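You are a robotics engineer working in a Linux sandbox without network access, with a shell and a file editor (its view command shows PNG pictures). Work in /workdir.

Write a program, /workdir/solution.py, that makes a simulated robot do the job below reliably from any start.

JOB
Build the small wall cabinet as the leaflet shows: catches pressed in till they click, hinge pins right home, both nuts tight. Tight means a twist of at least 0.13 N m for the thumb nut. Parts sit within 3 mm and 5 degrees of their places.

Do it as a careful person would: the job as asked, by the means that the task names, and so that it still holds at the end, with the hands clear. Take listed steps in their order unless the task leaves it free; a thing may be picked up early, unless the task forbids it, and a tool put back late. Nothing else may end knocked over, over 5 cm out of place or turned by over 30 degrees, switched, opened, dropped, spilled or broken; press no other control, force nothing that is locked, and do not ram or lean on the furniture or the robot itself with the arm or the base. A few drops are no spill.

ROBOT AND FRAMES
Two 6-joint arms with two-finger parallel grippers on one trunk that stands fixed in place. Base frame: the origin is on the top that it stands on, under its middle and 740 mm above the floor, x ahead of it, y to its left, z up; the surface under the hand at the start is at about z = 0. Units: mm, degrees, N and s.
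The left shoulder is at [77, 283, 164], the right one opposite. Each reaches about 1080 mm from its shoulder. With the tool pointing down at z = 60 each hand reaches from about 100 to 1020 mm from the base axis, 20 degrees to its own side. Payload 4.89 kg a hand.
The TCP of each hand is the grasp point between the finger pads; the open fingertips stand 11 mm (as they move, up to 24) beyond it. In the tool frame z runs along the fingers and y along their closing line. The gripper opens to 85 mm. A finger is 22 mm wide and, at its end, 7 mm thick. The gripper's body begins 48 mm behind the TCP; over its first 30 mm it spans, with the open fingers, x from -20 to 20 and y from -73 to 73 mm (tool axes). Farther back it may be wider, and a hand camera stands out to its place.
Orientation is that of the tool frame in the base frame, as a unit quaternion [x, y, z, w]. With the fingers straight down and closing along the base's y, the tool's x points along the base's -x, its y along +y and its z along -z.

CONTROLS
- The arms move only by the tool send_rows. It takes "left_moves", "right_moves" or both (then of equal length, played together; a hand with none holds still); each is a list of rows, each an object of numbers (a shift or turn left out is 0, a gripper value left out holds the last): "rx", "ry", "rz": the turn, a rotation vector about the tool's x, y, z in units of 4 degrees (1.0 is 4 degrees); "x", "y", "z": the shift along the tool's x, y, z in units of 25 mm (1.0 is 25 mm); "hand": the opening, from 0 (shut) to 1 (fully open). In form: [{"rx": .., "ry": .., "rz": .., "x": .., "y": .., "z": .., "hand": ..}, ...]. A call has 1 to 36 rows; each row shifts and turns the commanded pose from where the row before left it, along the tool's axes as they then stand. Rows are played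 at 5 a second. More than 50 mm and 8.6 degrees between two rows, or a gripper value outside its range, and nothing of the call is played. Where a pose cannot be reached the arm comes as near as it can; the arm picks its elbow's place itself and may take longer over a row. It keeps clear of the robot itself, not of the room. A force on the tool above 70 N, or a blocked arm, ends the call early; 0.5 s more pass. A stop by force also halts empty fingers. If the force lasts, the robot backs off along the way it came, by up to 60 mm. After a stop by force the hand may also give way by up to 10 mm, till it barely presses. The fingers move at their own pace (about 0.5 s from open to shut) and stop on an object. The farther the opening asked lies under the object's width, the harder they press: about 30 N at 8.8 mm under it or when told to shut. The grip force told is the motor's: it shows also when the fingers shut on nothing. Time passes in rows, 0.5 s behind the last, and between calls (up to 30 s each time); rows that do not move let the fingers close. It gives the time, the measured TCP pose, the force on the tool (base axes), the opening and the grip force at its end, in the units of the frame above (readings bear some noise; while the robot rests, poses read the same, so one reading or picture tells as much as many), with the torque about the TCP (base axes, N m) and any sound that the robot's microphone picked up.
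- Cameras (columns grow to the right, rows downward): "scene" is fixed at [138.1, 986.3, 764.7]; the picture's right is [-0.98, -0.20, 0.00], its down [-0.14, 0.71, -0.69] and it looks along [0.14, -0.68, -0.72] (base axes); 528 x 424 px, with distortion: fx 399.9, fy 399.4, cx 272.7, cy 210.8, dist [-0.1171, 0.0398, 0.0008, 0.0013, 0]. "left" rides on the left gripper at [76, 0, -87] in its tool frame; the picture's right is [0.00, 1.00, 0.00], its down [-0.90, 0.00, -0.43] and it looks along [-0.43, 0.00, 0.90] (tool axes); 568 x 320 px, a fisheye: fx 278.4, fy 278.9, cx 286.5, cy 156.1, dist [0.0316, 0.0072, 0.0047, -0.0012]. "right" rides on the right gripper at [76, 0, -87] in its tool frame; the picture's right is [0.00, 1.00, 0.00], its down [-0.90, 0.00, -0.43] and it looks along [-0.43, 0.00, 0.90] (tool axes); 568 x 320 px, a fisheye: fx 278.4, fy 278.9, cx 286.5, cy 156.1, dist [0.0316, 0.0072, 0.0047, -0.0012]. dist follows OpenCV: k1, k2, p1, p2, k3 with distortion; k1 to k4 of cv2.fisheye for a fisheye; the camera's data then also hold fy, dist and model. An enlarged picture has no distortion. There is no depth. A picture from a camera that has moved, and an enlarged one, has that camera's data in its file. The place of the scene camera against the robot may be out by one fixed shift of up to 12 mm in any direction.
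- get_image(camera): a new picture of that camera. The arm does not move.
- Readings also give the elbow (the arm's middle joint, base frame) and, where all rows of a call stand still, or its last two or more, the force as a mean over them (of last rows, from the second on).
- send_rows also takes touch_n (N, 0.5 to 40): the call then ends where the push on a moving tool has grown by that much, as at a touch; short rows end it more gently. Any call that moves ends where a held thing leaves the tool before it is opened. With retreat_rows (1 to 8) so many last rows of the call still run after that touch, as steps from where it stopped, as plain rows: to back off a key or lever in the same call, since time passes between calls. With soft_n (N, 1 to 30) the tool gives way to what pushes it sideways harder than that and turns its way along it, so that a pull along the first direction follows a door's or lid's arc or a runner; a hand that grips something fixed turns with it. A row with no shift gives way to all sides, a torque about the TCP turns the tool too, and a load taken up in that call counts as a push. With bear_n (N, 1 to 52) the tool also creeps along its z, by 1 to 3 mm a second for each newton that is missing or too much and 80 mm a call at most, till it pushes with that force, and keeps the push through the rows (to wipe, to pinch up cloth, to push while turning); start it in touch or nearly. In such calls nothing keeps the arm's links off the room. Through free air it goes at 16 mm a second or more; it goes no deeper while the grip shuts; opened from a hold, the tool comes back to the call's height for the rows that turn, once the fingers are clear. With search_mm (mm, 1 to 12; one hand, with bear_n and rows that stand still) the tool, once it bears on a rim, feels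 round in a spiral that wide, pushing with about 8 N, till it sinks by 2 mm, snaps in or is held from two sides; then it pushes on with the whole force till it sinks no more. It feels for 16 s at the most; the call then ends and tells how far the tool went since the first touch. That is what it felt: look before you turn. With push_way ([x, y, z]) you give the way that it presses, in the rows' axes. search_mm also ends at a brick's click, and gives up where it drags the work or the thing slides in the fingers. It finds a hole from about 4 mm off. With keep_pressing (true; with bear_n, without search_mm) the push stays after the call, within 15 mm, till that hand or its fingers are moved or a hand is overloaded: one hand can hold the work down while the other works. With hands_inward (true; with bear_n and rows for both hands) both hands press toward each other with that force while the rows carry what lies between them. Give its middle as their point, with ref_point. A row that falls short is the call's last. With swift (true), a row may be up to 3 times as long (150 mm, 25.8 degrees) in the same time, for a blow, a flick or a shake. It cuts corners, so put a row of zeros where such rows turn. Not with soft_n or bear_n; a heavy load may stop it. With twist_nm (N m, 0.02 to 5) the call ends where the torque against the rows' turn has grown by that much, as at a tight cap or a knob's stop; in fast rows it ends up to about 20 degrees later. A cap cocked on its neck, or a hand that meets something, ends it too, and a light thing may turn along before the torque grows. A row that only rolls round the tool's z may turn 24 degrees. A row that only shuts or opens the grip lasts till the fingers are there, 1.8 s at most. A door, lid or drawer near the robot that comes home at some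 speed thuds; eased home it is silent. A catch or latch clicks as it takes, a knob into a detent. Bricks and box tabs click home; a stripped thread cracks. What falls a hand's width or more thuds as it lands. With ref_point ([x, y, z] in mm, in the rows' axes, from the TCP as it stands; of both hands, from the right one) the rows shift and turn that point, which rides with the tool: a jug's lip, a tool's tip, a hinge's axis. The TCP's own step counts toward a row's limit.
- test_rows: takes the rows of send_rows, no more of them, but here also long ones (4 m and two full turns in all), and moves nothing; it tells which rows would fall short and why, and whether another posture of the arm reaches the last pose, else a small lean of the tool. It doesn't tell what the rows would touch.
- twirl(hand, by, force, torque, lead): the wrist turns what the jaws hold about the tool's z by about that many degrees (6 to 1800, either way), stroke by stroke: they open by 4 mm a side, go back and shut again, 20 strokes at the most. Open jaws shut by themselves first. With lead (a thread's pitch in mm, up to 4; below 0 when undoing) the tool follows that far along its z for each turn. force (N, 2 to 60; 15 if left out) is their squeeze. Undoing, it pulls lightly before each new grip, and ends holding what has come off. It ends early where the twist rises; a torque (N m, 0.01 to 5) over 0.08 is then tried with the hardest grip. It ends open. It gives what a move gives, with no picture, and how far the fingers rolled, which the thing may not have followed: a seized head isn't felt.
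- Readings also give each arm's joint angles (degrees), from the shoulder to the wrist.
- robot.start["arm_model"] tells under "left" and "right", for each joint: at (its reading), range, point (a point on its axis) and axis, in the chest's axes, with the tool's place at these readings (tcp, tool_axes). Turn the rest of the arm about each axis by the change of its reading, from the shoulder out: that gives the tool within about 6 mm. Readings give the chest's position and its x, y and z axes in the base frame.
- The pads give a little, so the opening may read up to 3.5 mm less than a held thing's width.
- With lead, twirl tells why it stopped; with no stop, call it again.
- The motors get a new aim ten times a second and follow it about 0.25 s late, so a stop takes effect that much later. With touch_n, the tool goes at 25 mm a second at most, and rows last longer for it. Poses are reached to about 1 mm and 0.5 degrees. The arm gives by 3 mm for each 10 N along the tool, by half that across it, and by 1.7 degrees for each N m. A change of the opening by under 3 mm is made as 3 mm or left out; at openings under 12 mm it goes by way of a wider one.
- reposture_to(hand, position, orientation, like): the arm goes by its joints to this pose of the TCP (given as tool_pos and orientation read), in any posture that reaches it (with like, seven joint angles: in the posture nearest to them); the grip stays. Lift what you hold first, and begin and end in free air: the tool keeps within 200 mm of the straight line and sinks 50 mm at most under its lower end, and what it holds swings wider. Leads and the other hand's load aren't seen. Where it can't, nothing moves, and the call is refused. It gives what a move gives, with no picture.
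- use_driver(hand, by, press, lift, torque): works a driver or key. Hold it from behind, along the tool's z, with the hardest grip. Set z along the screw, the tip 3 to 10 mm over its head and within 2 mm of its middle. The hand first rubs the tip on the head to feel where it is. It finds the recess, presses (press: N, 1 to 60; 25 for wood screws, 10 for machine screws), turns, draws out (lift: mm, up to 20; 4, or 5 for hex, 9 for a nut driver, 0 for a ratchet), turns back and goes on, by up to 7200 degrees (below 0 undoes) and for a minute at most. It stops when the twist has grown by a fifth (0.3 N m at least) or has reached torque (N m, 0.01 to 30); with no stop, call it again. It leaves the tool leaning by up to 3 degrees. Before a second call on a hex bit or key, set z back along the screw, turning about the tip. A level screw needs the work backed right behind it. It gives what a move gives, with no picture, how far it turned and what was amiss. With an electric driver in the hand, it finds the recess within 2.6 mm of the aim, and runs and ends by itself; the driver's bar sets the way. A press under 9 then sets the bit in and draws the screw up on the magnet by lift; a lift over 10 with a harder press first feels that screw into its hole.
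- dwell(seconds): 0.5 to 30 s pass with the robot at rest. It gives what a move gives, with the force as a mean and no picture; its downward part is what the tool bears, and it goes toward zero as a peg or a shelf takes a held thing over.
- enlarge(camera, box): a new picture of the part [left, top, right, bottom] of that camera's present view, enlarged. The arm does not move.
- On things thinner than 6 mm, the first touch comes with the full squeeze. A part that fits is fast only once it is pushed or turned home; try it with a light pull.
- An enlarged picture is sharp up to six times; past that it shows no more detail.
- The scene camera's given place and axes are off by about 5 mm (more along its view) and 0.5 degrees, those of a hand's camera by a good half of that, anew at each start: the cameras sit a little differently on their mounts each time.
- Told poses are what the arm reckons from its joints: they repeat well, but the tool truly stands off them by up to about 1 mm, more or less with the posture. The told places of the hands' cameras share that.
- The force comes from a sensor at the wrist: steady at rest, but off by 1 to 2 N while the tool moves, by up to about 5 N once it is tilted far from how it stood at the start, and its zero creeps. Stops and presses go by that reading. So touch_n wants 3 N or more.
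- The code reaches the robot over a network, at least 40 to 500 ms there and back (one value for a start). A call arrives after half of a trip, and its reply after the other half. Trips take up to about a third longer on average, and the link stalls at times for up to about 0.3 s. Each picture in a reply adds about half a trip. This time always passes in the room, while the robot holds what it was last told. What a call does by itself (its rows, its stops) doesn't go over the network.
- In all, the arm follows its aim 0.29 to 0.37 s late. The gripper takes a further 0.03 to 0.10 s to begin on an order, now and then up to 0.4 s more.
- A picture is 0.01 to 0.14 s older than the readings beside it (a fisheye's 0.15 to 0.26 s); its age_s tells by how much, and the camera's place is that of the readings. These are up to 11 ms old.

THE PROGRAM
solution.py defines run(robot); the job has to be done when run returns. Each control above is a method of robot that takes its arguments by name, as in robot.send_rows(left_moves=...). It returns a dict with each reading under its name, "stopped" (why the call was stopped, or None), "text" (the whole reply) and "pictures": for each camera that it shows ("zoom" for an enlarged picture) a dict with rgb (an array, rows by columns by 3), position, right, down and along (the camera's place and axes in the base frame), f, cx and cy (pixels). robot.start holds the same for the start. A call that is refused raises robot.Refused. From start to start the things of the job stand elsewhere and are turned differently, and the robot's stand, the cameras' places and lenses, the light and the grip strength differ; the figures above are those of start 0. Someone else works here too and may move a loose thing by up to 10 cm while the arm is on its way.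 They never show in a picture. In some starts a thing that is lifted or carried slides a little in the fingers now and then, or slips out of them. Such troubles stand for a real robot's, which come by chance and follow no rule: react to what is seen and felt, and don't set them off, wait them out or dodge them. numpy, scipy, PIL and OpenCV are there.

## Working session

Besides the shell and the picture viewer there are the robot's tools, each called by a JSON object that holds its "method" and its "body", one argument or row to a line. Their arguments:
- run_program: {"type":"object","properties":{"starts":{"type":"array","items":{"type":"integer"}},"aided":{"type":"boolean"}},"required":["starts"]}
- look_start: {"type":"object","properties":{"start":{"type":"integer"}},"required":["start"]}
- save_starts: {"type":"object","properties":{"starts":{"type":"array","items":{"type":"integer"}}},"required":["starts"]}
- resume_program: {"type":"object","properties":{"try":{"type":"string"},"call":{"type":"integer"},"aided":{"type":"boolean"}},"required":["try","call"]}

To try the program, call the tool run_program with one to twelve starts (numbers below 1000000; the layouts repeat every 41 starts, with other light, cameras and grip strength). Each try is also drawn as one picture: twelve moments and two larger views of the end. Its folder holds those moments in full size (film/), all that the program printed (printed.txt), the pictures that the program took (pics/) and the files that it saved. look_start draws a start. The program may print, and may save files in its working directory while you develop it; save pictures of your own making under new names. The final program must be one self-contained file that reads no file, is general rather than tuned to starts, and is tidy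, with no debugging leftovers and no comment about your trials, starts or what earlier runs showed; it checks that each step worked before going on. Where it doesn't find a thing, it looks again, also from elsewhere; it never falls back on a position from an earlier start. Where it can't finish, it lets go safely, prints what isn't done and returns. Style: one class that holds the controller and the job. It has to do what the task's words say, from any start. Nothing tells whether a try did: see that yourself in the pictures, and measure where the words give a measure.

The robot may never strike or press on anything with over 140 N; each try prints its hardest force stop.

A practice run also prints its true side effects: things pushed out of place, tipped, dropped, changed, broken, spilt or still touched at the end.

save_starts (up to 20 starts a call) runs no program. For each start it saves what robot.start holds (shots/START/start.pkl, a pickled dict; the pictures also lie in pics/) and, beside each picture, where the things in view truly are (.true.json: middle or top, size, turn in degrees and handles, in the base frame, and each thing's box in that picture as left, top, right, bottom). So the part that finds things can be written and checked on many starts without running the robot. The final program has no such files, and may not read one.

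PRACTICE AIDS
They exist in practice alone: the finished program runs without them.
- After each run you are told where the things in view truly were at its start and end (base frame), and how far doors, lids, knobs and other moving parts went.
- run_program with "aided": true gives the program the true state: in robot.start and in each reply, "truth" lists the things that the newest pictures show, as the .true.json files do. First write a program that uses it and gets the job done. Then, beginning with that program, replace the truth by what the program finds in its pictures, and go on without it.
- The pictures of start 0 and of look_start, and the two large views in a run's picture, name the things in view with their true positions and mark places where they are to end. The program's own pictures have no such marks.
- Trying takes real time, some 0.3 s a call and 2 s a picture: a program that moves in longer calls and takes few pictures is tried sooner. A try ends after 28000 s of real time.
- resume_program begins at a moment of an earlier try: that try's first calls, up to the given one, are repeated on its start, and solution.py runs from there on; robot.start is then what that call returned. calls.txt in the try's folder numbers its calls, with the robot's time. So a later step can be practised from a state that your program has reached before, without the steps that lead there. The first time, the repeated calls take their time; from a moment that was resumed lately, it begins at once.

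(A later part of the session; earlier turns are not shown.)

```bash
cd /workdir && cat src/60_job.py src/70_run.py src/90_main.py; cat dev.py; cat mkexp.py; cat build.sh
```

```text
    # ------------------------------------------------------------------ the job

    def prepare(self):
        """Looks over the table and gauges both cameras."""
        if self.cabinet is None:
            self.survey()
        for hand in HANDS:
            if hand not in self.calibrated:
                self.calibrate(hand)

    def make_room(self):
        """Draws the cabinet nearer if the leaflet stands in the way of a hinge pin."""
        ends = np.c_[at(self.cabinet.pose, [(s * 232, HINGE_Y, HINGE_Z - 6) for s in (1, -1)]), (8, 8)]
        others = [thing for thing in self.things if thing.name != "leaflet"]
        lack = 10 - self.clearance(ends, others)
        self.note("room", round(lack, 1))
        if lack < 3:
            return
        walls = [self.cabinet.pose @ frame((s * 144, 25, RIM), 90 + flip) @ from_above(-20, 12.0)[0]
                 for s in (1, -1) for flip in (0, 180)]
        near = sorted(walls, key=lambda T: T[0, 3])[:2]
        free = self.clearance(np.c_[at(self.cabinet.pose, filling("cabinet")[:, :3]), filling("cabinet")[:, 3]],
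                              [self.cabinet, *self.loose("leaflet")])
        pull = np.array([-min(1.15 * lack, free - 3, 35), 0, 0])
        self.note("pull", pull, free)
        for hand, T in sorted(((hand, T) for hand in HANDS for T in near), key=lambda way: -self.ease(*way, 30, self.cabinet, 60)):
            if self.go(hand, shift(z=60) @ T, [T, shift(*pull) @ T], opening=34):
                if self.lower(hand, T, beyond=0) < 3:
                    self.grip(hand, 0)
                    self.slide(hand, pull, step=3, rest=2)
                    self.set_cabinet(shift(*pull) @ self.cabinet.pose)
                    self.grip(hand, 34)
                self.back_off(hand, 80)
                self.look_for_cabinet(hand)
                return

    def insert(self, hand, seat, entry):
        """Lowers the held part by `entry` into its seat, feeling for the way in if it bears on the rim."""
        goal = self.aim(hand, seat)
        self.settle(hand, shift(z=entry + 9) @ goal)
        seated = min(entry / 2, 12)
        short = self.lower(hand, goal, 5)
        self.note("  short", round(short, 2))
        for _ in range(2):
            if short > seated:
                self.feel_in(hand)
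                short = self.lower(hand, goal, 7)
                self.note("  short", round(short, 2), at(inv(goal), self.pose(hand)[:3, 3]).round(2))
        if 2 < short <= seated:
            self.note("  pressed", round(self.lower(hand, goal, 14), 2))
        if short > seated:
            self.slide(hand, UP * (entry + 25 - short), step=15)
            raise RuntimeError("the " + self.held[hand].name + " did not go in")

    def set_in(self, name, seat, entry):
        """Puts a board or a rail into its grooves, or a spacer or the bar on the studs."""
        hand, seat = self.bring(name, seat, UP * (entry + 22))
        self.insert(hand, seat, entry)
        self.release(hand, seat, back=entry + 50)

    def stand_up(self):
        """Turns a lying catch on to its stem, with a grip that leans over its magnet."""
        if not self.loose("lying catch"):
            return
        catch = ([thing for thing in self.held.values() if thing is not None] + self.loose("lying catch"))[0]
        places = [frame(spot + 10.5 * UP, yaw) @ inv(LIE) for spot in self.free_spots(catch)[:4] for yaw in range(0, 360, 45)]
        hand = self.fetch("lying catch", places)
        catch = self.held[hand]
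        self.put_down(hand, places)
        catch.name, catch.pose = "standing catch", frame(catch.pose[:3, 3])

    def set_catch(self, block):
        if not self.loose("standing catch", "lying catch"):
            self.survey()
        if not self.loose("standing catch"):
            self.stand_up()
        hand, seat = self.bring("standing catch", frame((*block, BLOCK_TOP + 2.5)), UP * 38)
        goal = self.aim(hand, seat)
        self.settle(hand, shift(z=16) @ goal)
        short = self.lower(hand, goal, 6)
        heard = self.state["text"]
        if "snap" not in heard and short > 4:
            heard += self.feel_in(hand, 12)["text"]
        if "snap" not in heard:
            heard += self.send(hand, [{}] * 8, bear_n=25)["text"]
        self.note("  short", round(short, 2), at(inv(goal), self.pose(hand)[:3, 3]).round(2))
        if "snap" not in heard:
            self.slide(hand, UP * 35, step=15)
            raise RuntimeError("the catch did not click")
        self.release(hand, seat, back=50)

    def mesh_knuckles(self, hand, seat, sway):
        """Levels the held door and lowers it, swaying on its stud, till its knuckles drop between the cabinet's."""
        for _ in range(4):
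            pose = self.measure_door(hand)
            self.move(hand, shift(z=24) @ self.aim(hand, seat), step=5, turn=1, rest=4)
            if norm(turn_between(pose, self.cabinet.pose)) < 1:
                break
        goal = self.aim(hand, seat)
        self.settle(hand, shift(z=20) @ goal)
        start = shift(z=-20) @ self.pose(hand)
        hanging = self.torque(hand)
        sways = [shift(z=15.5 - 0.9 * i) @ start @ spin(UP * sway * (-1) ** i) for i in range(7)]
        self.move(hand, *sways, shift(z=9.5) @ start, shift(z=7) @ start, step=3, turn=0.61, rest=4)
        relief = (self.torque(hand) - hanging) @ self.cabinet.pose[:3, 0]
        self.note("  relief", round(relief, 2), self.force(hand), hanging)
        if abs(relief) < 0.18:
            short = self.lower(hand, goal, 5, 3, 2.5)
            self.note("  short", round(short, 2), self.force(hand), self.torque(hand))
            if short < 3.5:
                return True
        self.slide(hand, UP * (goal[2, 3] + 24 - self.pose(hand)[2, 3]), step=4, rest=4)
        return False

    def set_door(self):
        seat, slowly = frame((0, 0, RIM)), {"step": 20, "turn": 3, "rest": 5}
        hand = self.fetch("door", [self.cabinet.pose @ seat])
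        door = self.held[hand]
        self.measure_door(hand)
        for aside in (130, 90, 60):
            if self.go(hand, shift(*self.cabinet.pose[:3, :3] @ (0, -aside, 100)) @ self.aim(hand, seat), **slowly):
                picture = self.shoot(hand, at(self.cabinet.pose, [(x, y, RIM) for x in (-170, 170) for y in (0, 130)]))
                if not (self.find_cabinet(picture) or self.find_cabinet(picture, 120)):
                    self.note("cabinet unseen")
                break
        if not self.go(hand, shift(z=30) @ self.aim(hand, seat), [self.aim(hand, seat)], **slowly):
            raise RuntimeError("no way to the cabinet with the door")
        if not any(self.mesh_knuckles(hand, seat, sway) for sway in (1.5, 2.4)):
            raise RuntimeError("the door's knuckles did not go between the cabinet's")
        self.release(hand, seat, 20, 100)
        picture = self.look_for_cabinet(hand)
        pose, share = self.fit([(picture, lightness, face_outline)], door.pose, (3, 3, 5, 2, 2, 1), (3, 1.5, 0.7, 0.4))
        hinges = self.scan(picture, lightness, knuckle_outline(((98, 112), (136, 150)), HINGE_Z), self.cabinet.pose, 3, (0,), 0.7)
        self.note("  lies", round(share, 2), (pose - door.pose)[:3, 3].round(1), turn_between(door.pose, pose).round(1),
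                  round(hinges[0][0], 2), (inv(self.cabinet.pose) @ hinges[0][1])[:2, 3].round(1))

    def push_pin(self, hand, seat, side):
        """Pushes the held pin in from outside. A pin that misses or is home takes the loose cabinet along."""
        out = side * self.cabinet.pose[:3, 0]
        self.settle(hand, shift(*out * 55) @ self.aim(hand, seat), out * 3)
        for push in (12, 14, 20, 16, 8):
            out, start = side * self.cabinet.pose[:3, 0], self.pose(hand)
            before = (start - self.aim(hand, seat))[:3, 3] @ out
            self.slide(hand, -out * min(push, before + 4), step=3, touch_n=12, rest=3)
            self.sight_hinge(hand, side)
            left = (self.pose(hand) - self.aim(hand, seat))[:3, 3] @ out
            self.note("  pin", round(left, 2), at(inv(self.aim(hand, seat)), self.pose(hand)[:3, 3]).round(2), self.force(hand))
            if left < 2.3 and before + 2.5 < push:
                return True
            if left > 2.3 and before - left < min(push, before) - 5:
                break
        self.slide(hand, out * (58 - left), step=5, rest=2)
        self.sight_hinge(hand, side)
        return False

    def set_pin(self, side):
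        seat = frame((side * 134.5, HINGE_Y, HINGE_Z), 90 + 90 * side)
        hand, seat = self.bring("pin", seat, np.array([side * 56.0, 0, 22]), lambda hand: self.sight_hinge(hand, side))
        if not any(self.push_pin(hand, shift(z=higher) @ seat, side) for higher in (0, 2.3, -2.3, 4.6)):
            self.back_off(hand, 40)
            self.set_aside(hand)
            raise RuntimeError("the pin did not go home")
        self.release(hand, seat, back=50)

    def start_thread(self, hand, goal, press):
        """Sets the held nut on its stud and turns it back and on; True if a light pull then finds it held."""
        self.settle(hand, shift(z=15) @ goal)
        free, wrist = self.force(hand)[2], self.state[hand + "_joint angles"][-1]
        back = np.clip(80, 45 - wrist, 170 - wrist)
        self.note("  short", round(self.lower(hand, goal, 3.5, step=2.5), 2), at(inv(goal), self.pose(hand)[:3, 3]).round(2))
        self.send(hand, [{"rz": -back / 40}] * 10 + [{"rz": 3.0}] * 18 + [{}] * 2, bear_n=press)
        self.slide(hand, UP * (3.5 + press / 4), step=2, rest=4)
        pull = free - self.force(hand)[2]
        self.note("  pull", round(pull, 2), at(inv(goal), self.pose(hand)[:3, 3]).round(2))
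        if pull > 1.2:
            self.slide(hand, UP * -3.0, step=2, rest=2)
        else:
            self.slide(hand, UP * 12, step=4)
            self.move(hand, self.pose(hand) @ spin(UP * (back - 216) / 2), shift(z=28) @ goal, rest=3)
        return pull > 1.2

    def set_nut(self, stud):
        hand, seat = self.bring("nut", frame((*stud, RIM + 48.5)), UP * 28)
        nut = self.held[hand]
        for press in (4, 5, 6):
            goal = self.aim(hand, seat)
            if self.start_thread(hand, goal, press):
                break
            self.glance(hand)
            self.measure_held(hand)
        else:
            self.set_aside(hand)
            raise RuntimeError("the nut did not take the thread")
        self.held[hand], tight = None, False
        for _ in range(6):
            if not tight:
                reply = self.call("twirl", hand=hand, by=1200, force=15, torque=0.17, lead=1.0)
                tight = "rose to the torque" in reply["text"] and self.pose(hand)[2, 3] < goal[2, 3] + 3
        self.held[hand] = nut
        self.note("  end", tight, at(inv(goal), self.pose(hand)[:3, 3]).round(2))
        self.release(hand, seat, back=50)
        return tight

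    def steps(self):
        yield "looking over the table", self.prepare, ()
        yield "making room", self.make_room, ()
        for i, block in enumerate(BLOCKS, 1):
            yield f"catch {i}", self.set_catch, (block,)
        for i, x in enumerate(GROOVES, 1):
            yield f"shelf {i}", self.set_in, ("shelf", frame((x, 0, FLOOR + 36), 90), RIM - FLOOR)
        yield "divider", self.set_in, ("divider", frame((0, 0, FLOOR + 29)), RIM - FLOOR)
        for i, x in enumerate(NOTCHES, 1):
            yield f"rail {i}", self.set_in, ("rail", frame((x, 0, NOTCH_FLOOR + 4), 90), RIM - NOTCH_FLOOR)
        yield "door", self.set_door, ()
        for i, side in enumerate(sorted((1, -1), key=lambda side: -side * self.cabinet.pose[0, 0]), 1):
            yield f"hinge pin {i}", self.set_pin, (side,)
        for i, stud in enumerate(STUDS, 1):
            yield f"spacer {i}", self.set_in, ("spacer", frame((*stud, RIM + 22)), STUD_TOP - DOOR_THICK)
        yield "pull bar", self.set_in, ("bar", frame((0, STUDS[0][1], RIM + 36)), STUD_TOP - 32)
        for i, stud in enumerate(STUDS, 1):
            yield f"nut {i}", self.set_nut, (stud,)

    def attempt(self, label, step, arguments):
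        """Does a step, trying again after a setback. False if it cannot be done, or if the step says so."""
        for _ in range(6):
            try:
                return step(*arguments) in (None, True)
            except (RuntimeError, self.robot.Refused) as setback:
                print(label + ":", setback)
                self.note("SETBACK", label, setback)
        return False

    def let_go(self, hand):
        """Sets down what the hand holds, if anything, and takes the hand out of the way."""
        if self.held[hand] is not None:
            self.set_aside(hand)
        self.park(hand)

    def run(self):
        steps = self.steps()
        for label, step, arguments in steps:
            if not self.attempt(label, step, arguments):
                print("Not done:", ", ".join([label] + [later for later, _, _ in steps]))
                break
        else:
            print("The cabinet is built.")
        for hand in HANDS:
            self.attempt("clearing the " + hand + " hand", self.let_go, (hand,))


def run(robot):
    CabinetBuilder(robot).run()

import pickle, time, traceback, base64, zlib
np.set_printoptions(precision=2, suppress=True, linewidth=200)
def log(*a):
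    with open('log.txt','a') as f: print(*a,file=f)
def brief(r):
    known=('clock','left_','right_','chest','left joints','right joints')
    return ' / '.join(l for l in r['text'].split('\n') if not l.startswith(known+('head pan',)))
class Stop(BaseException): pass
import builtins, collections
SAID=collections.Counter()
def print(*a,file=None):
    if file: return builtins.print(*a,file=file)
    SAID[' '.join(map(str,a))[:70]]+=1
class Dev(CabinetBuilder):
    LAST=None; SKIP=(); GO_ON=True
    def __init__(s,robot):
        s.truth=robot.start.get('truth') or []; s.ncall=0; s.tag=''; s.done=[]
        super().__init__(robot)
    def call(s,name,**k):
        try: r=super().call(name,**k)
        except s.robot.Refused as e: log('  #%d REFUSED'%s.ncall,name,e); raise
        s.ncall+=1
        if r.get('truth'): s.truth=r['truth']
        b=brief(r)
        if name in('send_rows','twirl','reposture_to','dwell') and (b or set(k)-{'left_moves','right_moves','seconds'}):
            h=k.get('hand') or ('left' if 'left_moves' in k else 'right')
            log('  #%d %.0fs'%(s.ncall,r['clock']),name[:5],h[0],' '.join('%s=%s'%(a,v) for a,v in k.items() if 'moves' not in a and a!='hand'),r[h+'_tool_pos'],'F',r[h+'_contact_force'],'T',r[h+'_ft_torque'],'w',r[h+'_gripper_width'],'|',b.replace('the commanded pose now lies on the row\'s line, as far along as the tool got','').replace('the force on the tool changed by as much as was asked','touch'))
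        if name=='test_rows' and b!='every row is in reach': log('  #%d test'%s.ncall,b[:200])
        return r
    def shoot(s,hand,points,*a):
        p=super().shoot(hand,points,*a)
        q=dict(p,rgb=None,free=np.packbits(p['free']),mount=s.mount[hand],truth=s.truth,tag=s.tag,call=s.ncall,things=[(t.name,t.pose,t.seat,t.in_hand,t is s.held[hand]) for t in s.things]); p['call']=s.ncall
        pickle.dump(q,open('p%03d.pkl'%s.ncall,'wb'))
        return p
    def note(s,*w): log('#%d'%s.ncall,*w)
    def save(s,tag):
        d={k:v for k,v in s.__dict__.items() if k not in('robot','state','truth')}; d['lens']={h:dict(v,rgb=np.zeros((320,568,0))) for h,v in d['lens'].items()}
        pickle.dump(d,open('state_%s.pkl'%tag.replace(' ','_'),'wb')); log('== %s at call %d, %.0f s, cpu %.0f'%(tag,s.ncall,s.state['clock'],time.process_time()))
    @classmethod
    def resume(cls,robot,blob):
        s=cls(robot) if 'arm_model' in robot.start and 'left' in robot.start.get('pictures',{}) else cls.__new__(cls)
        s.robot=robot; s.state=robot.start; s.truth=[]
        s.__dict__.update(pickle.loads(zlib.decompress(base64.b64decode(blob))))
        return s
    def attempt(s,label,step,arguments):
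        if label in s.done or label in s.SKIP: return True
        s.tag=label; s.call('dwell',seconds=0.5); s.save(label)
        ok=super().attempt(label,step,arguments); s.done.append(label)
        if not ok and s.GO_ON and not label.startswith(('look','clear')):
            print('SKIPPED',label); ok=True
            for h in HANDS:
                if s.held[h] is not None: super().attempt('x',s.let_go,(h,))
        if label==s.LAST: s.call('dwell',seconds=0.5); s.save('last'); raise Stop
        return ok
def play(s):
    try: s.run()
    except Stop: pass
    except Exception: log(traceback.format_exc()[-900:]); print('CRASH',s.tag)
    builtins.print('; '.join(k+('*%d'%v if v>1 else '') for k,v in SAID.items()))
    log('== end %.0f s, cpu %.0f'%(s.state['clock'],time.process_time()))
"""mkexp.py LAST|- [state.pkl|-] [extra.py] : builds a dev solution.py that stops after step LAST, optionally resumed"""
import sys,pickle,base64,subprocess,zlib
a=sys.argv[1:]+['-']*3
t='\nDev.LAST=%r\n'%a[0]
if a[2]!='-': t+=open(a[2]).read()
if a[1]!='-':
    t+='BLOB=%r\ndef run(robot): play(Dev.resume(robot,BLOB))\n'%base64.b64encode(zlib.compress(open(a[1],'rb').read()))
    print('resume at call',pickle.load(open(a[1],'rb'))['ncall'])
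else: t+='def run(robot): play(Dev(robot))\n'
open('exp.py','w').write(t); subprocess.run(['./build.sh','exp.py'])
#!/bin/bash
cd /workdir
if [ -n "$1" ]; then cat src/[1-8]*.py dev.py $1 > solution.py; else cat src/*.py > solution.py; fi
cat src/[1-8]*.py > core.py
python3 -c "import ast;ast.parse(open('solution.py').read())"
```

```bash
cd /workdir && sed -n 245,330p src/15_shapes.py; cat ksim.py; cat kall.sh; cat rp.py; cat ed.py; cat lg.sh
```

```text
    """Grasps with a leaning tool, the lower corner of its tips just above the part's bottom."""
    return [from_above(bottom + 1 + 11 * abs(np.sin(a)), width, x - 7 * np.cos(a) * np.sign(a), np.degrees(a))
            for a in np.radians(leans)]


def turned(grasps, turns, x=0.0):
    """The grasps, turned about the vertical and shifted along x."""
    return [(shift(x) @ S @ T, width) for T, width in grasps for S in turns]


def kind(outline, shade, heights, boxes, turn=180, step=2.5, scale=2.0, least=0.6, looks=None, count=1,
         pitch=0.0, grasps=(), makeshift=(), alike=(np.eye(4),), fine=None, gripped=None):
    """What a kind of thing looks like, where it may lie, how big it is and how it is taken."""
    return SimpleNamespace(**locals())


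HALF_TURN = [spin(UP * yaw) for yaw in (0, 180)]
ROUND = [spin(UP * yaw) for yaw in range(0, 360, 15)]
ROLLS = [spin((roll, 0, 0)) for roll in (0, 18, -18, 33, -33)]
KINDS = {
    "cabinet": kind(cabinet_outline, lightness, (0.0,),
                    [box((150, 110, 3), (0, 0, 3))] + [box((11, 10, 6), (x, y, BLOCK_TOP - 6)) for x, y in BLOCKS]
                    + [part for s in (1, -1) for part in (box((6, 110, RIM / 2), (s * 144, 0, RIM / 2)),
                                                          box((150, 6, RIM / 2), (0, s * 104, RIM / 2)),
                                                          box((26, 6.5, 6.5), (s * 124, HINGE_Y, HINGE_Z)))],
                    step=2.0, scale=3.0, least=0.58),
    "door": kind(door_outline, lightness, (30.0,),
                 [box((150, 110, 6), (0, 0, 6))] + [box((3, 3, 18), (x, y, 30)) for x, y in STUDS]
                 + [box((11, 6.5, 6.5), (s * 124, HINGE_Y, 0.5)) for s in (1, -1)], scale=3.5, least=0.55,
                 fine=face_outline,
                 grasps=[grasp for x, y in STUDS for grasp in turned(
                     [from_above(14.0, 6.0)], [frame((x, y, 0), np.degrees(np.arctan2(-x, y))) @ S for S in HALF_TURN])]),
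    "leaflet": kind(leaflet_outline, lightness, (0.0,), [box((15, 212, 150), (81, 0, 127), (0, 27, 0)),
                                                         box((60, 212, 60), (130, 0, 60))],
                    turn=0, scale=3.5, least=0.35),
    "rack": kind(None, None, (0.0,), [box((80, 123, 3), (0, 0, 3)), box((5, 123, 11), (62, 0, 11)),
                                      box((5, 123, 11), (-62, 0, 11))]),
    "strip": kind(None, None, (0.0,), [box((200, 20, 5), (0, 0, 5))] + [box((3, 3, 6), (x, 0, 16)) for x in (-55, 55)]),
    "shelf": kind(shelf_outline, lightness, (42.0,), [box((102, 3, 36))], count=2, grasps=[from_above(14.0, 6.0)],
                  alike=HALF_TURN, gripped=gripped_board(102, 36)),
    "divider": kind(divider_outline, lightness, (35.0,), [box((142, 3, 29))], step=2.0, grasps=[from_above(7.0, 6.0)],
                    alike=HALF_TURN, gripped=gripped_board(142, 29)),
    "rail": kind(lying(rail_outline), redness, (22.0, 4.0), [box((102.5, 4, 4))], step=3.0, count=3,
                 grasps=[from_above(-6.5, 8.0)], alike=HALF_TURN),
    "bar": kind(bar_outline, lightness, (4.0, 22.0), [box((80, 8, 4))], step=3.0, least=0.68, pitch=3.0,
                gripped=bar_outline,
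                grasps=[from_above(-2.8, 16.0, x) for x in (0, 25, -25, 68, -68)], alike=HALF_TURN,
                makeshift=[grasp for x in (0, 68, -68) for grasp in leaning(-4, 16.0, x)]),
    "pin": kind(lying(pin_outline), yellowness, (24.0, 4.8), [box((9.6, 6, 6), (-25.1, 0, 0)), box((25, 2.5, 2.5), (10, 0, 0))],
                turn=360, step=7.5, scale=1.5, looks=is_gold, count=2, alike=ROLLS,
                grasps=turned([from_above(-4.0, 12.0)], HALF_TURN[1:], -29.0),
                makeshift=turned([from_above(-5.0, 12.0)] + leaning(-6, 12.0), HALF_TURN, -25.5)),
    "lying catch": kind(lying(catch_outline), greenness, (7.0,), [box((10.5, 7, 7))], turn=360, step=20.0, scale=1.2,
                        least=0.5, looks=is_black, count=2, grasps=leaning(-7, 14.0, 3.5, (50,)),
                        makeshift=turned([from_above(-5.8, 14.0)] + leaning(-7, 14.0), HALF_TURN, 3.5)
                        + turned(leaning(-7, 21.0), [spin(UP * 90), spin(UP * -90)])),
    "standing catch": kind(magnet_outline, lightness, (12.5, 10.5), [box((7, 7, 10.5))], turn=0, scale=1.0, least=0.73,
                           looks=is_magnet, count=2, grasps=[from_above(-0.5, 14.0, -3.0)], makeshift=leaning(-5, 14.0),
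                           alike=ROUND, gripped=gripped_catch),
    "spacer": kind(spacer_outline, lightness, (10.0, 20.0), [box((7, 7, 10))], turn=0, scale=1.0, least=0.68, count=2,
                   grasps=[from_above(-4.0, 14.0)], makeshift=leaning(-9, 14.0), alike=ROUND, gripped=gripped_spacer),
    "nut": kind(nut_outline, lightness, (8.5, 18.5), [box((9, 9, 8.5))], turn=0, scale=1.0, least=0.68, looks=is_domed,
                count=2, grasps=[from_above(-5.0, 20.0)], makeshift=leaning(-8.5, 20.0), alike=ROUND, gripped=gripped_nut),
}
LARGE_PARTS = ("door", "shelf", "divider", "rail", "bar", "pin")
SMALL_PARTS = ("spacer", "nut", "standing catch", "lying catch")
PARTS = LARGE_PARTS + SMALL_PARTS


@lru_cache(None)
def filling(name):
    """Balls that fill a kind of thing."""
    balls = []
    for centre, half in KINDS[name].boxes:
        radius = min(max(half.min(), 5.0), 10.0)
        steps = [np.linspace(-1, 1, int(np.ceil(h / radius))) * (h - radius) if h > radius + 1 else [0] for h in half]
        points = at(centre, np.reshape(np.meshgrid(*steps), (3, -1)).T)
        balls.append(np.c_[points, np.full(len(points), radius)])
    return np.vstack(balls)


def corners(name, margin=0.0):
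    signs = np.reshape(np.meshgrid(*[(-1, 1)] * 3), (3, -1)).T
    return np.vstack([at(centre, signs * (half + (margin, margin, 0))) for centre, half in KINDS[name].boxes])
"""kinematic stand-in: checks only the planning (reach, ways, relays) on the seen layouts"""
from off import *
import time, io, contextlib
L=pickle.load(open('layouts.pkl','rb'))
class Rb:
    start=R.start
    class Refused(Exception): pass
class K(CabinetBuilder):
    def __init__(s,n):
        super().__init__(Rb); s.state=dict(s.state,stopped=None,text=''); s.out=[]; s.tests=0; s.bad=0; s.rows=0; s.n=n
        rng=np.random.default_rng(n); T=L[n]
        for t in T:
            k=t['name'].split()[-1]; c=np.array(t['centre']); y=t['yaw']
            if k=='cabinet': s.cabinet=s.add(k,frame((*c[:2],0),y)@shift(0,6.75,0))
            elif k=='door': s.add(k,frame((*c[:2],30),y)@shift(0,6.75,0))
            elif k in('shelf','divider','bar'): s.add(k,frame(c,y))
            elif k=='rail': s.add(k,frame(c,y+90))
            elif k in('nut','spacer'): s.add(k,frame((*c[:2],{'nut':8.5,'spacer':10}[k]+10*(c[2]>14))))
            elif k=='catch': s.add('lying catch',frame(c,y+180)) if c[2]<9 else s.add('standing catch',frame((*c[:2],12.5)))
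            elif k=='leaflet': s.add(k,frame((c[0]-81,c[1],0)))
        P=[np.array(t['centre']) for t in T if t['name'].endswith('pin')] or [np.array([215.,333,24]),np.array([215.,11,24])]
        for a,b in (P,P[::-1]): s.add('pin',frame(a,np.degrees(np.arctan2(*(b-a)[1::-1]))))
        if not s.loose('leaflet'): s.add('leaflet',frame((max(at(s.cabinet.pose,corners('cabinet'))[:,0].max()+20,540),s.cabinet.pose[1,3]+20,0)))
        s.add_fixtures([]); s.wall=max(700,s.loose('leaflet')[0].pose[0,3]+185)
        for k in('nut','spacer'):
            while s.missing(k):
                p=np.r_[rng.uniform((70,0),(330,450)),KINDS[k].heights[0]]
                if s.clearance(np.array([[*p,10]]))>15 and norm(p[:2]-(60,420))>100 and norm(p[:2])>120: s.add(k,frame(p))
        pts=np.array([(x,y,0.) for x in range(130,560,25) for y in range(-400,420,25)])
        s.bare_places=np.array([p for p in pts if s.clearance(np.array([[p[0],p[1],25,0]]))>30 and min(norm(p[:2]-(60,420)),norm(p[:2]-(60,-420)))>130])
        s.calibrated={'left','right'}
        for h,p,y in (('left',(260,400,380),-60),('right',(400,-170,300),0)): s.put(h,frame(p,y)@DOWN)
    def put(s,h,T): s.state[h+'_tool_pos']=T[:3,3].copy(); s.state[h+'_orientation']=Rotation.from_matrix(T[:3,:3]).as_quat()
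    def judge(s,h,T,w):
        a=s.joints(h,T)
        if a is None: return 'joint'
        g=s.gripper_balls(w).copy(); g[:3,3]+=12; g[3:6,3]-=10; g[6:15,3]-=8; g[23:32,3]-=8; B=np.vstack([a[3]-(0,0,0,8),np.c_[at(T,g[:,:3]),g[:,3]]])
        if a[0][2]>159 or s.gap(B,a[1])<25: return "the robot's body"
        B=np.vstack([B,a[2],a[1][-8:]])
        if s.gap(B,MAST0)<12: return "the robot's body"
        o=OTHER[h]; O=s.pose(o); b=s.joints(o,O); g=s.gripper_balls(s.width(o))
        if s.gap(B,np.vstack([*b[1:],np.c_[at(O,g[:,:3]),g[:,3]]]))<24: return 'the other arm'
    def call(s,name,**k):
        s.state=dict(s.state,stopped=None,text='heard: snap')
        if name=='twirl': s.state['text']=s.state['stopped']='the twist at the wrist rose to the torque asked for'
        if name not in('send_rows','test_rows'): return s.state
        h='left' if 'left_moves' in k else 'right'; T=s.pose(h); w=s.width(h); s.tests+=name=='test_rows'
        for r in k[h+'_moves']:
            T1=T@shift(*[25*r.get(a,0) for a in 'xyz'])@spin([4*r.get('r'+a,0) for a in 'xyz'])
            if 'hand' in r: w=r['hand']*85 or s.want
            if r and (name=='test_rows' or len(k[h+'_moves'])<8):
                why=s.judge(h,T1,w)
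                if why:
                    if name=='test_rows': s.bad+=1; return dict(text='fall short '+why)
                    s.out.append('SHORT(%s)'%why); s.state['text']='out of reach'; break
            T=T1
        if name=='test_rows': return dict(text='every row is in reach')
        s.rows+=len(k[h+'_moves']); s.put(h,T); s.state[h+'_gripper_width']=w; return s.state
    def take(s,hand,thing,grasp,width,turn): s.want=width; return super().take(hand,thing,grasp,width,turn)
    def lower(s,hand,goal,*a,**k): return super().lower(hand,goal,beyond=0)
    want=12.
    def settle(s,hand,goal,*a,**k): s.move(hand,goal)
    def examine(s,*a): return True
    def shoot(s,*a): return None
    def find_cabinet(s,*a): return True
    def measure_held(s,*a): return True
    def fit(s,v,p,*a,**k): return p,1.
    def scan(s,pic,sh,o,p,*a): return [(1.,p)]
    def sight_hinge(s,*a): return True
    def start_thread(s,h,g,f): s.move(h,g); return True
    def measure_door(s,hand): return s.pose(hand)@s.held[hand].in_hand
    def survey(s): raise RuntimeError('survey')
    def note(s,*w):
        if w[0]=='pick': s.out.append(''.join(x[0] for x in w[1].split())[:2].ljust(1)+w[1][1]*(' ' not in w[1])+w[2][0].upper()+(str(w[5]) if w[5] else ''))
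        if w[0]=='SETBACK': s.out.append('!'+w[1]+':'+str(w[2])[:28]+'!')
        if w[0]=='pull': s.out.append('pull%d'%w[1][0])
MAST0=beads((-10,0,20),(-200,0,800),45,30)
if __name__=='__main__':
    for n in map(int,sys.argv[1:]):
        s=K(n); t0=time.time()
        with contextlib.redirect_stdout(io.StringIO()) as f: s.run()
        import itertools
        print(n,'OK' if 'built' in f.getvalue() else 'FAIL','%.0fs t%d/%d r%d'%(time.time()-t0,s.bad,s.tests,s.rows),*[k for k,_ in itertools.groupby(s.out,lambda x:x if x[0] in '!S' else object()) for k in [next(_)]],flush=True)
#!/bin/bash
export OMP_NUM_THREADS=1 OPENBLAS_NUM_THREADS=1
python3 ksim.py $(seq 0 2 29) > o1.txt 2>&1 & python3 ksim.py $(seq 1 2 29) > o2.txt 2>&1; wait; sort -n o1.txt o2.txt | cut -c1-${W:-260}
from off import *
def load(run,label,left=None,right=None):
    s=builder(); s.state=dict(s.state); s.__dict__.update(pickle.load(open('runs/%s/state_%s.pkl'%(run,label),'rb')))
    for h,T in(('left',left),('right',right)): put(s,h,s.parked(h) if T is None else T)
    return s
def put(s,h,T): s.state[h+'_tool_pos']=T[:3,3].copy(); s.state[h+'_orientation']=Rotation.from_matrix(T[:3,:3]).as_quat()
def sub(p,*pairs):
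    p='/workdir/src/'+p; s=open(p).read()
    for a,b in zip(pairs[::2],pairs[1::2]):
        assert a in s,(p,a)
        s=s.replace(a,b)
    open(p,'w').write(s)
def block(p,start,end,new):
    p='/workdir/src/'+p; s=open(p).read(); i=s.index(start); j=s.index(end,i+1) if end else len(s)
    open(p,'w').write(s[:i]+new+s[j:])
#!/bin/bash
# lg.sh run from to : condensed log
sed -n "/$2/,/${3:-NEVER}/p" runs/$1/log.txt | sed -E 's/np\.float64\(([^)]*)\)/\1/g; s/array\(//g; s/ +/ /g; s/stopped in row [0-9]+ \((left|right) hand\): //; s/send_ //; s/, /,/g' | sed -E "s#(/ )?hardest press of base,trunk or arm so far: [0-9]+ N( / stops so far: [0-9]+)?##; s#(/ )?stops so far: [0-9]+##" | grep -v "^ *#[0-9]* [0-9]*s .*w [0-9.]* | *$" | grep -v " stock " | cut -c1-${W:-210}
```

```bash
cd /workdir && cat pb3.py; echo ------; cat pb4.py; echo -----; cat x_probe.py; echo ----; cat off.py; echo; cat x_drop.py; cat x_skip.py; cat drops.py
```

```text
from pb import *
from scipy.optimize import least_squares
s=builder()
def skel(h,T):
    a=s.joints(h,T)
    if a is None: return None
    q,I,M,O=a; base=I[4,:3]; inw=unit(I[8,:3]-base)
    return dict(base=base,inw=inw,elbow=M[2,:3],w1=O[0,:3],w2=O[3,:3],w3=O[6,:3],z=T[:3,2],T=T,bend=q[2])
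rows=[(skel(h,T),skel(OTHER[h],O),why,1) for h,O,w,T,why,mm,L,u in S]+[(skel(h,T),skel(OTHER[h],O),'ok',0) for h,O,w,T in OK]
rows=[r for r in rows if r[0]]
A={k:np.array([r[0][k] for r in rows]) for k in rows[0][0]}; B={k:np.array([r[1][k] for r in rows]) for k in rows[0][0]}
edge=np.array([r[3] for r in rows])>0; other=np.array(['other' in r[2] for r in rows]); N=len(rows)
def seg(a,b,c,d):
    u=b-a; v=d-c; w=a-c; uu=(u*u).sum(-1)+1e-9; vv=(v*v).sum(-1)+1e-9; uv=(u*v).sum(-1); uw=(u*w).sum(-1); vw=(v*w).sum(-1)
    t=np.clip((uv*vw-vv*uw)/(uu*vv-uv*uv+1e-6),0,1); r=np.clip((uv*t+vw)/vv,0,1); t=np.clip((uv*r-uw)/uu,0,1)
    return norm(w+u*t[...,None]-v*r[...,None])
P0=dict(f_y0=12,f_z0=10,f_y1=30,f_z1=-25,f_r=15,k_y0=45,k_z0=-45,k_y1=30,k_z1=-80,k_r=25,a_z0=-70,a_z1=-130,a_r=45,t_z0=10,t_z1=-20,t_r=14,c_x0=50,c_z0=-110,c_x1=80,c_z1=-98,c_r=22,
  w1_r=50,w2_r=50,w3_r=50,b_z0=10,b_z1=60,b_r=95,s_z0=70,s_z1=180,s_r=75,h_0=38,h_1=158,h_r=75,u_r=70,m_x0=-10,m_z0=20,m_x1=-200,m_r=45,mf_x=0,mf_z0=-20,mf_z1=10,mf_r=50)
def model(p):
    T=A['T']; L=lambda *v: T[:,:3,:3]@np.array(v,float)+T[:,:3,3]; C=lambda *v: np.tile(np.array(v,float),(N,1))
    H={'axis':(L(0,0,p['a_z0']),L(0,0,p['a_z1']),p['a_r']),'tip':(L(0,0,p['t_z0']),L(0,0,p['t_z1']),p['t_r']),'cam':(L(p['c_x0'],0,p['c_z0']),L(p['c_x1'],0,p['c_z1']),p['c_r']),
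       'w1':(A['w1'],A['w2'],p['w1_r']),'w2':(A['w2'],A['w3'],p['w2_r']),'w3':(A['w3'],A['w3']+60*A['z'],p['w3_r'])}
    for k in(1,-1):
        for n in 'fk': H[n+str(k)]=(L(0,k*p[n+'_y0'],p[n+'_z0']),L(0,k*p[n+'_y1'],p[n+'_z1']),p[n+'_r'])
    O={'mast':(C(p['m_x0'],0,p['m_z0']),C(p['m_x1'],0,800),p['m_r']),'foot':(C(p['mf_x'],0,p['mf_z0']),C(p['mf_x'],0,p['mf_z1']),p['mf_r'])}
    for n,X in(('',A),('O',B)):
        g=X['base']*(1,1,0)
        O[n+'base']=(g+UP*p['b_z0'],g+UP*p['b_z1'],p['b_r']); O[n+'sho']=(g+UP*p['s_z0'],g+UP*p['s_z1'],p['s_r'])
        O[n+'hous']=(X['base']+X['inw']*p['h_0'],X['base']+X['inw']*p['h_1'],p['h_r']); O[n+'up']=(X['base']+X['inw']*138,X['elbow']+X['inw']*138,p['u_r'])
    names=[(a,b) for a in H for b in O]
    Ha,Hb=(np.array([v[i] for v in H.values()])[:,None] for i in(0,1)); Oa,Ob=(np.array([v[i] for v in O.values()])[None] for i in(0,1))
    d=seg(Ha,Hb,Oa,Ob)-np.array([v[2] for v in H.values()])[:,None,None]-np.array([v[2] for v in O.values()])[None,:,None]
    return d.reshape(-1,N),names
K=list(P0); x0=np.array([P0[k] for k in K],float)
def res(x,soft):
    d,_=model(dict(zip(K,x))); m=d.min(0); g=m-soft*np.log(np.exp(-(d-m)/soft).sum(0))
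    return np.r_[np.where(edge,g,np.minimum(g,0)),0.1*(x-x0)]
if __name__=='__main__':
    x=x0
    for soft in(3,1,.3): x=least_squares(res,x,args=(soft,),loss='soft_l1',f_scale=2,max_nfev=25).x
    p=dict(zip(K,x.round(1).tolist())); print(p); d,names=model(p); g=d.min(0); print(np.percentile(g[edge],[0,2,10,50,90,98,100]))
    for i in np.unique(d.argmin(0)):
        m=(d.argmin(0)==i)&edge
        if m.sum()>5: print(names[i],m.sum(),g[m].std().round(1),other[m].mean().round(1),end='; ')
    pickle.dump(p,open('caps.pkl','wb'))
------
from pb import *
im=Image.new('RGB',(1400,700),'white'); d=ImageDraw.Draw(im)
for k,c in enumerate(((60,420),(0,0))):
    for r in(50,75,100,125): d.ellipse([k*700+350-2.3*r,350-2.3*r,k*700+350+2.3*r,350+2.3*r],outline=(200,200,200))
for h,O,w,T,why,mm,L,u in S:
    if 'body' not in why: continue
    tips=at(T,[(x,y,24) for x in(-11,11) for y in(-w/2-7,w/2+7)]); z=at(T,(0,0,24))[2]
    k=int(norm(T[:2,3])<norm(T[:2,3]-(60,420))); c=np.array(((60,420),(0,0))[k])
    p=min(tips,key=lambda p:norm(p[:2]-c))[:2]-c; lean=np.degrees(np.arccos(-T[2,2]))
    if lean<25: continue
    X,Y=k*700+350+2.3*p[0],350-2.3*p[1]; d.ellipse([X-2,Y-2,X+2,Y+2],fill=(255,0,0) if z<10 else (0,160,0) if z<60 else (0,0,255))
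im.save('view/a.png')
-----
class Probe(Dev):
    def steps(s):
        yield 'probe', s.probe, ()
    def probe(s):
        rng=np.random.default_rng(int(s.pose('left')[0,3]*10)); out=[]
        for h in HANDS: s.grip(h,25)
        sets=[('right',160,(60,420),(-75,30),(300,250,230),130),('right',120,(60,420),(-75,10),(330,230,230),50),('right',75,(60,420),(-75,0),(380,150,230),40),
              ('left',75,(60,420),(-100,60),(400,330,200),150),('left',75,(-10,0),(-10,100),(260,130,200),70),('right',75,(-10,0),(-100,70),(260,-60,200),70)]
        for h,park,centre,arc,hub,count in sets:
            s.park(h); s.park(OTHER[h],park); ok=s.travel(h,frame(hub)@DOWN); s.note('hub',h,ok)
            n=0
            while n<count:
                a=np.radians(rng.uniform(*arc)); u=np.array([np.cos(a),np.sin(a),0]); z=rng.choice([3,3,3,40,100]); own=h=='left' and centre[0]==60
                lean=rng.uniform(0,65); b=a+rng.normal()*0.6; R=spin(lean*np.array([-np.sin(b),np.cos(b),0]))@spin(UP*rng.uniform(-180,180))@DOWN
                line=[shift(*(np.r_[centre,z]+u*r))@R@shift(z=-24) for r in np.arange(400 if own else 300,20,-10)]
                gaps=np.array([s.robot_gap(h,T) for T in line]); good=np.nonzero(gaps>60)[0]
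                if not len(good): continue
                i=good[0]
                while i+1<len(line) and gaps[i+1]>60: i+=1
                j=i
                while j+1<len(line) and gaps[j]>-5: j+=1
                if gaps[j]==-np.inf and rng.random()<.7: continue
                way=next(s.arcs(h,s.pose(h),shift(z=60)@line[i]))
                if not all(s.robot_gap(h,T)>35 for T in way): continue
                poses=[s.pose(h),*way[::3],line[i],line[j]]
                t=s.robot.test_rows(**{h+'_moves':s.rows_along(poses,2000,170)})['text']; n+=1
                out.append((h,s.pose(OTHER[h]),s.width(h),poses,t))
            pickle.dump(out,open('probe.pkl','wb'))
----
import glob, pickle, os, sys, json
import numpy as np, cv2
from PIL import Image, ImageDraw
from core import *
np.set_printoptions(precision=2, suppress=True, linewidth=170)
class R: start=pickle.load(open('/workdir/shots/9/start.pkl','rb'))
def builder(): return CabinetBuilder(R)
def shots(run):
    fs=sorted(glob.glob(run+'/p[0-9]*.pkl'),key=lambda f:int(os.path.basename(f)[1:-4])); ims=sorted(glob.glob(run+'/pics/*zoom.png'),key=lambda f:int(os.path.basename(f).split('_')[0]))
    out=[]
    for f,i in zip(fs,ims[len(ims)-len(fs):]):
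        p=pickle.load(open(f,'rb')); p['rgb']=np.array(Image.open(i).convert('RGB'),np.float32); p['file']=i; out.append(p)
        if 'free' in p: p['free']=np.unpackbits(p['free']).reshape(568,568)
        else:
            s=builder(); s.state=dict(s.state); h=p['hand']; o=OTHER[h]; s.state[h+'_gripper_width']=p['width']; T=s.parked(o)
            s.state[o+'_tool_pos']=T[:3,3]; s.state[o+'_orientation']=Rotation.from_matrix(T[:3,:3]).as_quat(); p['free']=s.free_view(p,False)
    return out
def draw(s,p,items,scale=1,crop=None):
    im=Image.fromarray(p['rgb'].astype('u1')).resize((568*scale,568*scale),Image.BICUBIC); d=ImageDraw.Draw(im); allp=[]
    for T,outline,*col in items:
        Tc=inv(s.camera(p))@T; e=outline(inv(Tc)[:3,3]); P=at(Tc,e[:,:3]); ok=s.in_sight(p,P)
        for (u,v),o in zip((s.project(p,P)+.5)*scale-.5,ok):
            d.ellipse([u-.6,v-.6,u+.6,v+.6],fill=(col[0] if col else (255,0,0)) if o else (0,120,255)); allp.append((u,v))
    if crop:
        a=np.array(allp); c=(a.min(0)+a.max(0))/2; im=im.crop((c[0]-crop,c[1]-crop,c[0]+crop,c[1]+crop))
    return im
def sheet(ims,out='view/a.png',cols=4,size=400,labels=None):
    rows=(len(ims)+cols-1)//cols; M=Image.new('RGB',(cols*size,rows*size))
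    for k,i in enumerate(ims):
        if isinstance(i,np.ndarray): i=Image.fromarray(i.clip(0,255).astype('u1'))
        i=i.resize((size,size*i.height//i.width),Image.LANCZOS)
        if labels: ImageDraw.Draw(i).text((3,3),str(labels[k]),fill=(255,255,0))
        M.paste(i,(k%cols*size,k//cols*size))
    M.save(out)
def truth_cab(p):
    c=[t for t in p['truth'] if t['name']=='small cabinet'][0]
    return frame((*c['centre'][:2],0),c['yaw'])@shift(0,6.75,0)
def overlay(p,names=None,scale=2):
    s=builder(); s.mount[p['hand']]=p['mount']; items=[]
    for n,pose,seat,in_hand,held in p['things']:
        if KINDS[n].outline and (names is None or n in names): items.append((p['tool']@in_hand if held else pose,KINDS[n].outline,(0,255,0) if held else (255,0,0)))
    return draw(s,p,items,scale)
def pick(run,calls): 
    P={p['call']:p for p in shots(run)}; return [P[c] for c in calls] if calls else list(P.values())

class Drop(Dev):
    def steps(s):
        yield "looking over the table", s.prepare, ()
        s.rng=np.random.default_rng(int(abs(s.cabinet.pose[0,3])*1000))
        b=['shelf','divider']; s.rng.shuffle(b)
        for n in ('catch','spacer','nut','pin','bar','rail',b[0],'door'): yield 'drop '+n, s.drop, (n,)
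        yield 'final survey', s.last, ()
    def last(s):
        for hand,place,yaw in VIEWS[0]:
            if s.go(hand, frame(place, yaw) @ DOWN, opening=85): s.shoot(hand, at(s.pose(hand) @ MOUNT, [(-198, -270, 300), (198, 126, 300)]))
    def drop(s,n):
        if s.tag in s.tried: return
        s.tried.append(s.tag)
        for t in s.loose(*(('standing catch','lying catch') if n=='catch' else (n,))):
            hand=s.pick(t,s.plans(t,[t.pose],KINDS[t.name].grasps+list(KINDS[t.name].makeshift[:2])))
            if hand: break
        else: return
        way=(s.cabinet.pose-s.pose(hand))[:3,3]*(1,1,0); k=s.rng.integers(0,4)*(s.rng.random()<.7)
        goal=shift(*unit(way)*(14 if n=='door' else 35)*k+UP*s.rng.uniform(0,40))@s.pose(hand)
        rows=s.rows_along([s.pose(hand),goal],30 if n!='door' else 15)+[{}]; rows[max(len(rows)-3,0)]['hand']=(t.width+4)/85
        s.held[hand]=None; s.forget(t); s.send(hand,rows); s.call('dwell',seconds=2); place=s.pose(hand)[:3,3]*(1,1,0); s.note('dropped',n,s.pose(hand)[:3,3].round())
        s.slide(hand,UP*60); s.grip(hand,85)
        for dy in (-55,55):
            if any(s.go(h,frame(place+(0,dy,z),yaw)@shift(-10)@DOWN) and (hand:=h) for z in (270,340) for h in (hand,OTHER[hand]) for yaw in (0,-60*SIDE[h])):
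                s.shoot(hand,s.ring(place,230 if n in('door','shelf','divider') else 190))
Drop.tried=[]
Dev.SKIP=('catch 1','catch 2','shelf 1','shelf 2','divider','rail 1','rail 2','rail 3')
from off import *
KEY={'catch':'catch','spacer':'spacer','nut':'nut','pin':'pin','bar':'bar','rail':'rail','shelf':'shelf','divider':'divider','door':'door'}
def cases():
    out=[]
    for r in sorted(glob.glob('runs/027_*')):
        P=shots(r); log=open(r+'/log.txt').read().split('\n')
        for l in log:
            if ' dropped ' in l:
                c=int(l.split()[0][1:]); n=l.split()[2]; place=np.array(l.split('[')[1].split(']')[0].split(),float)
                ps=[p for p in P if p['call']>c and p['tag']=='drop '+n]
                if not ps: continue
                T={tuple(t['centre']):t for p in ps for t in p['truth'] if t['name'].endswith(n)}
                known=[t[1][:3,3] for t in ps[0]['things'] if t[0].endswith(n)]
                T=[t for t in T.values() if all(norm(np.array(t['centre'])-k)>12 for k in known)]
                out.append((r,n,place,ps,T))
    return out
if __name__=='__main__':
    C=cases()
    for n in KEY:
        print(n,' | '.join('%s:'%r[14:]+','.join('d%d z%d t%d'%(norm(np.array(t['centre'][:2])-pl[:2]),t['centre'][2],t['tilt']) for t in T) for r,k,pl,ps,T in C if k==n))
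```

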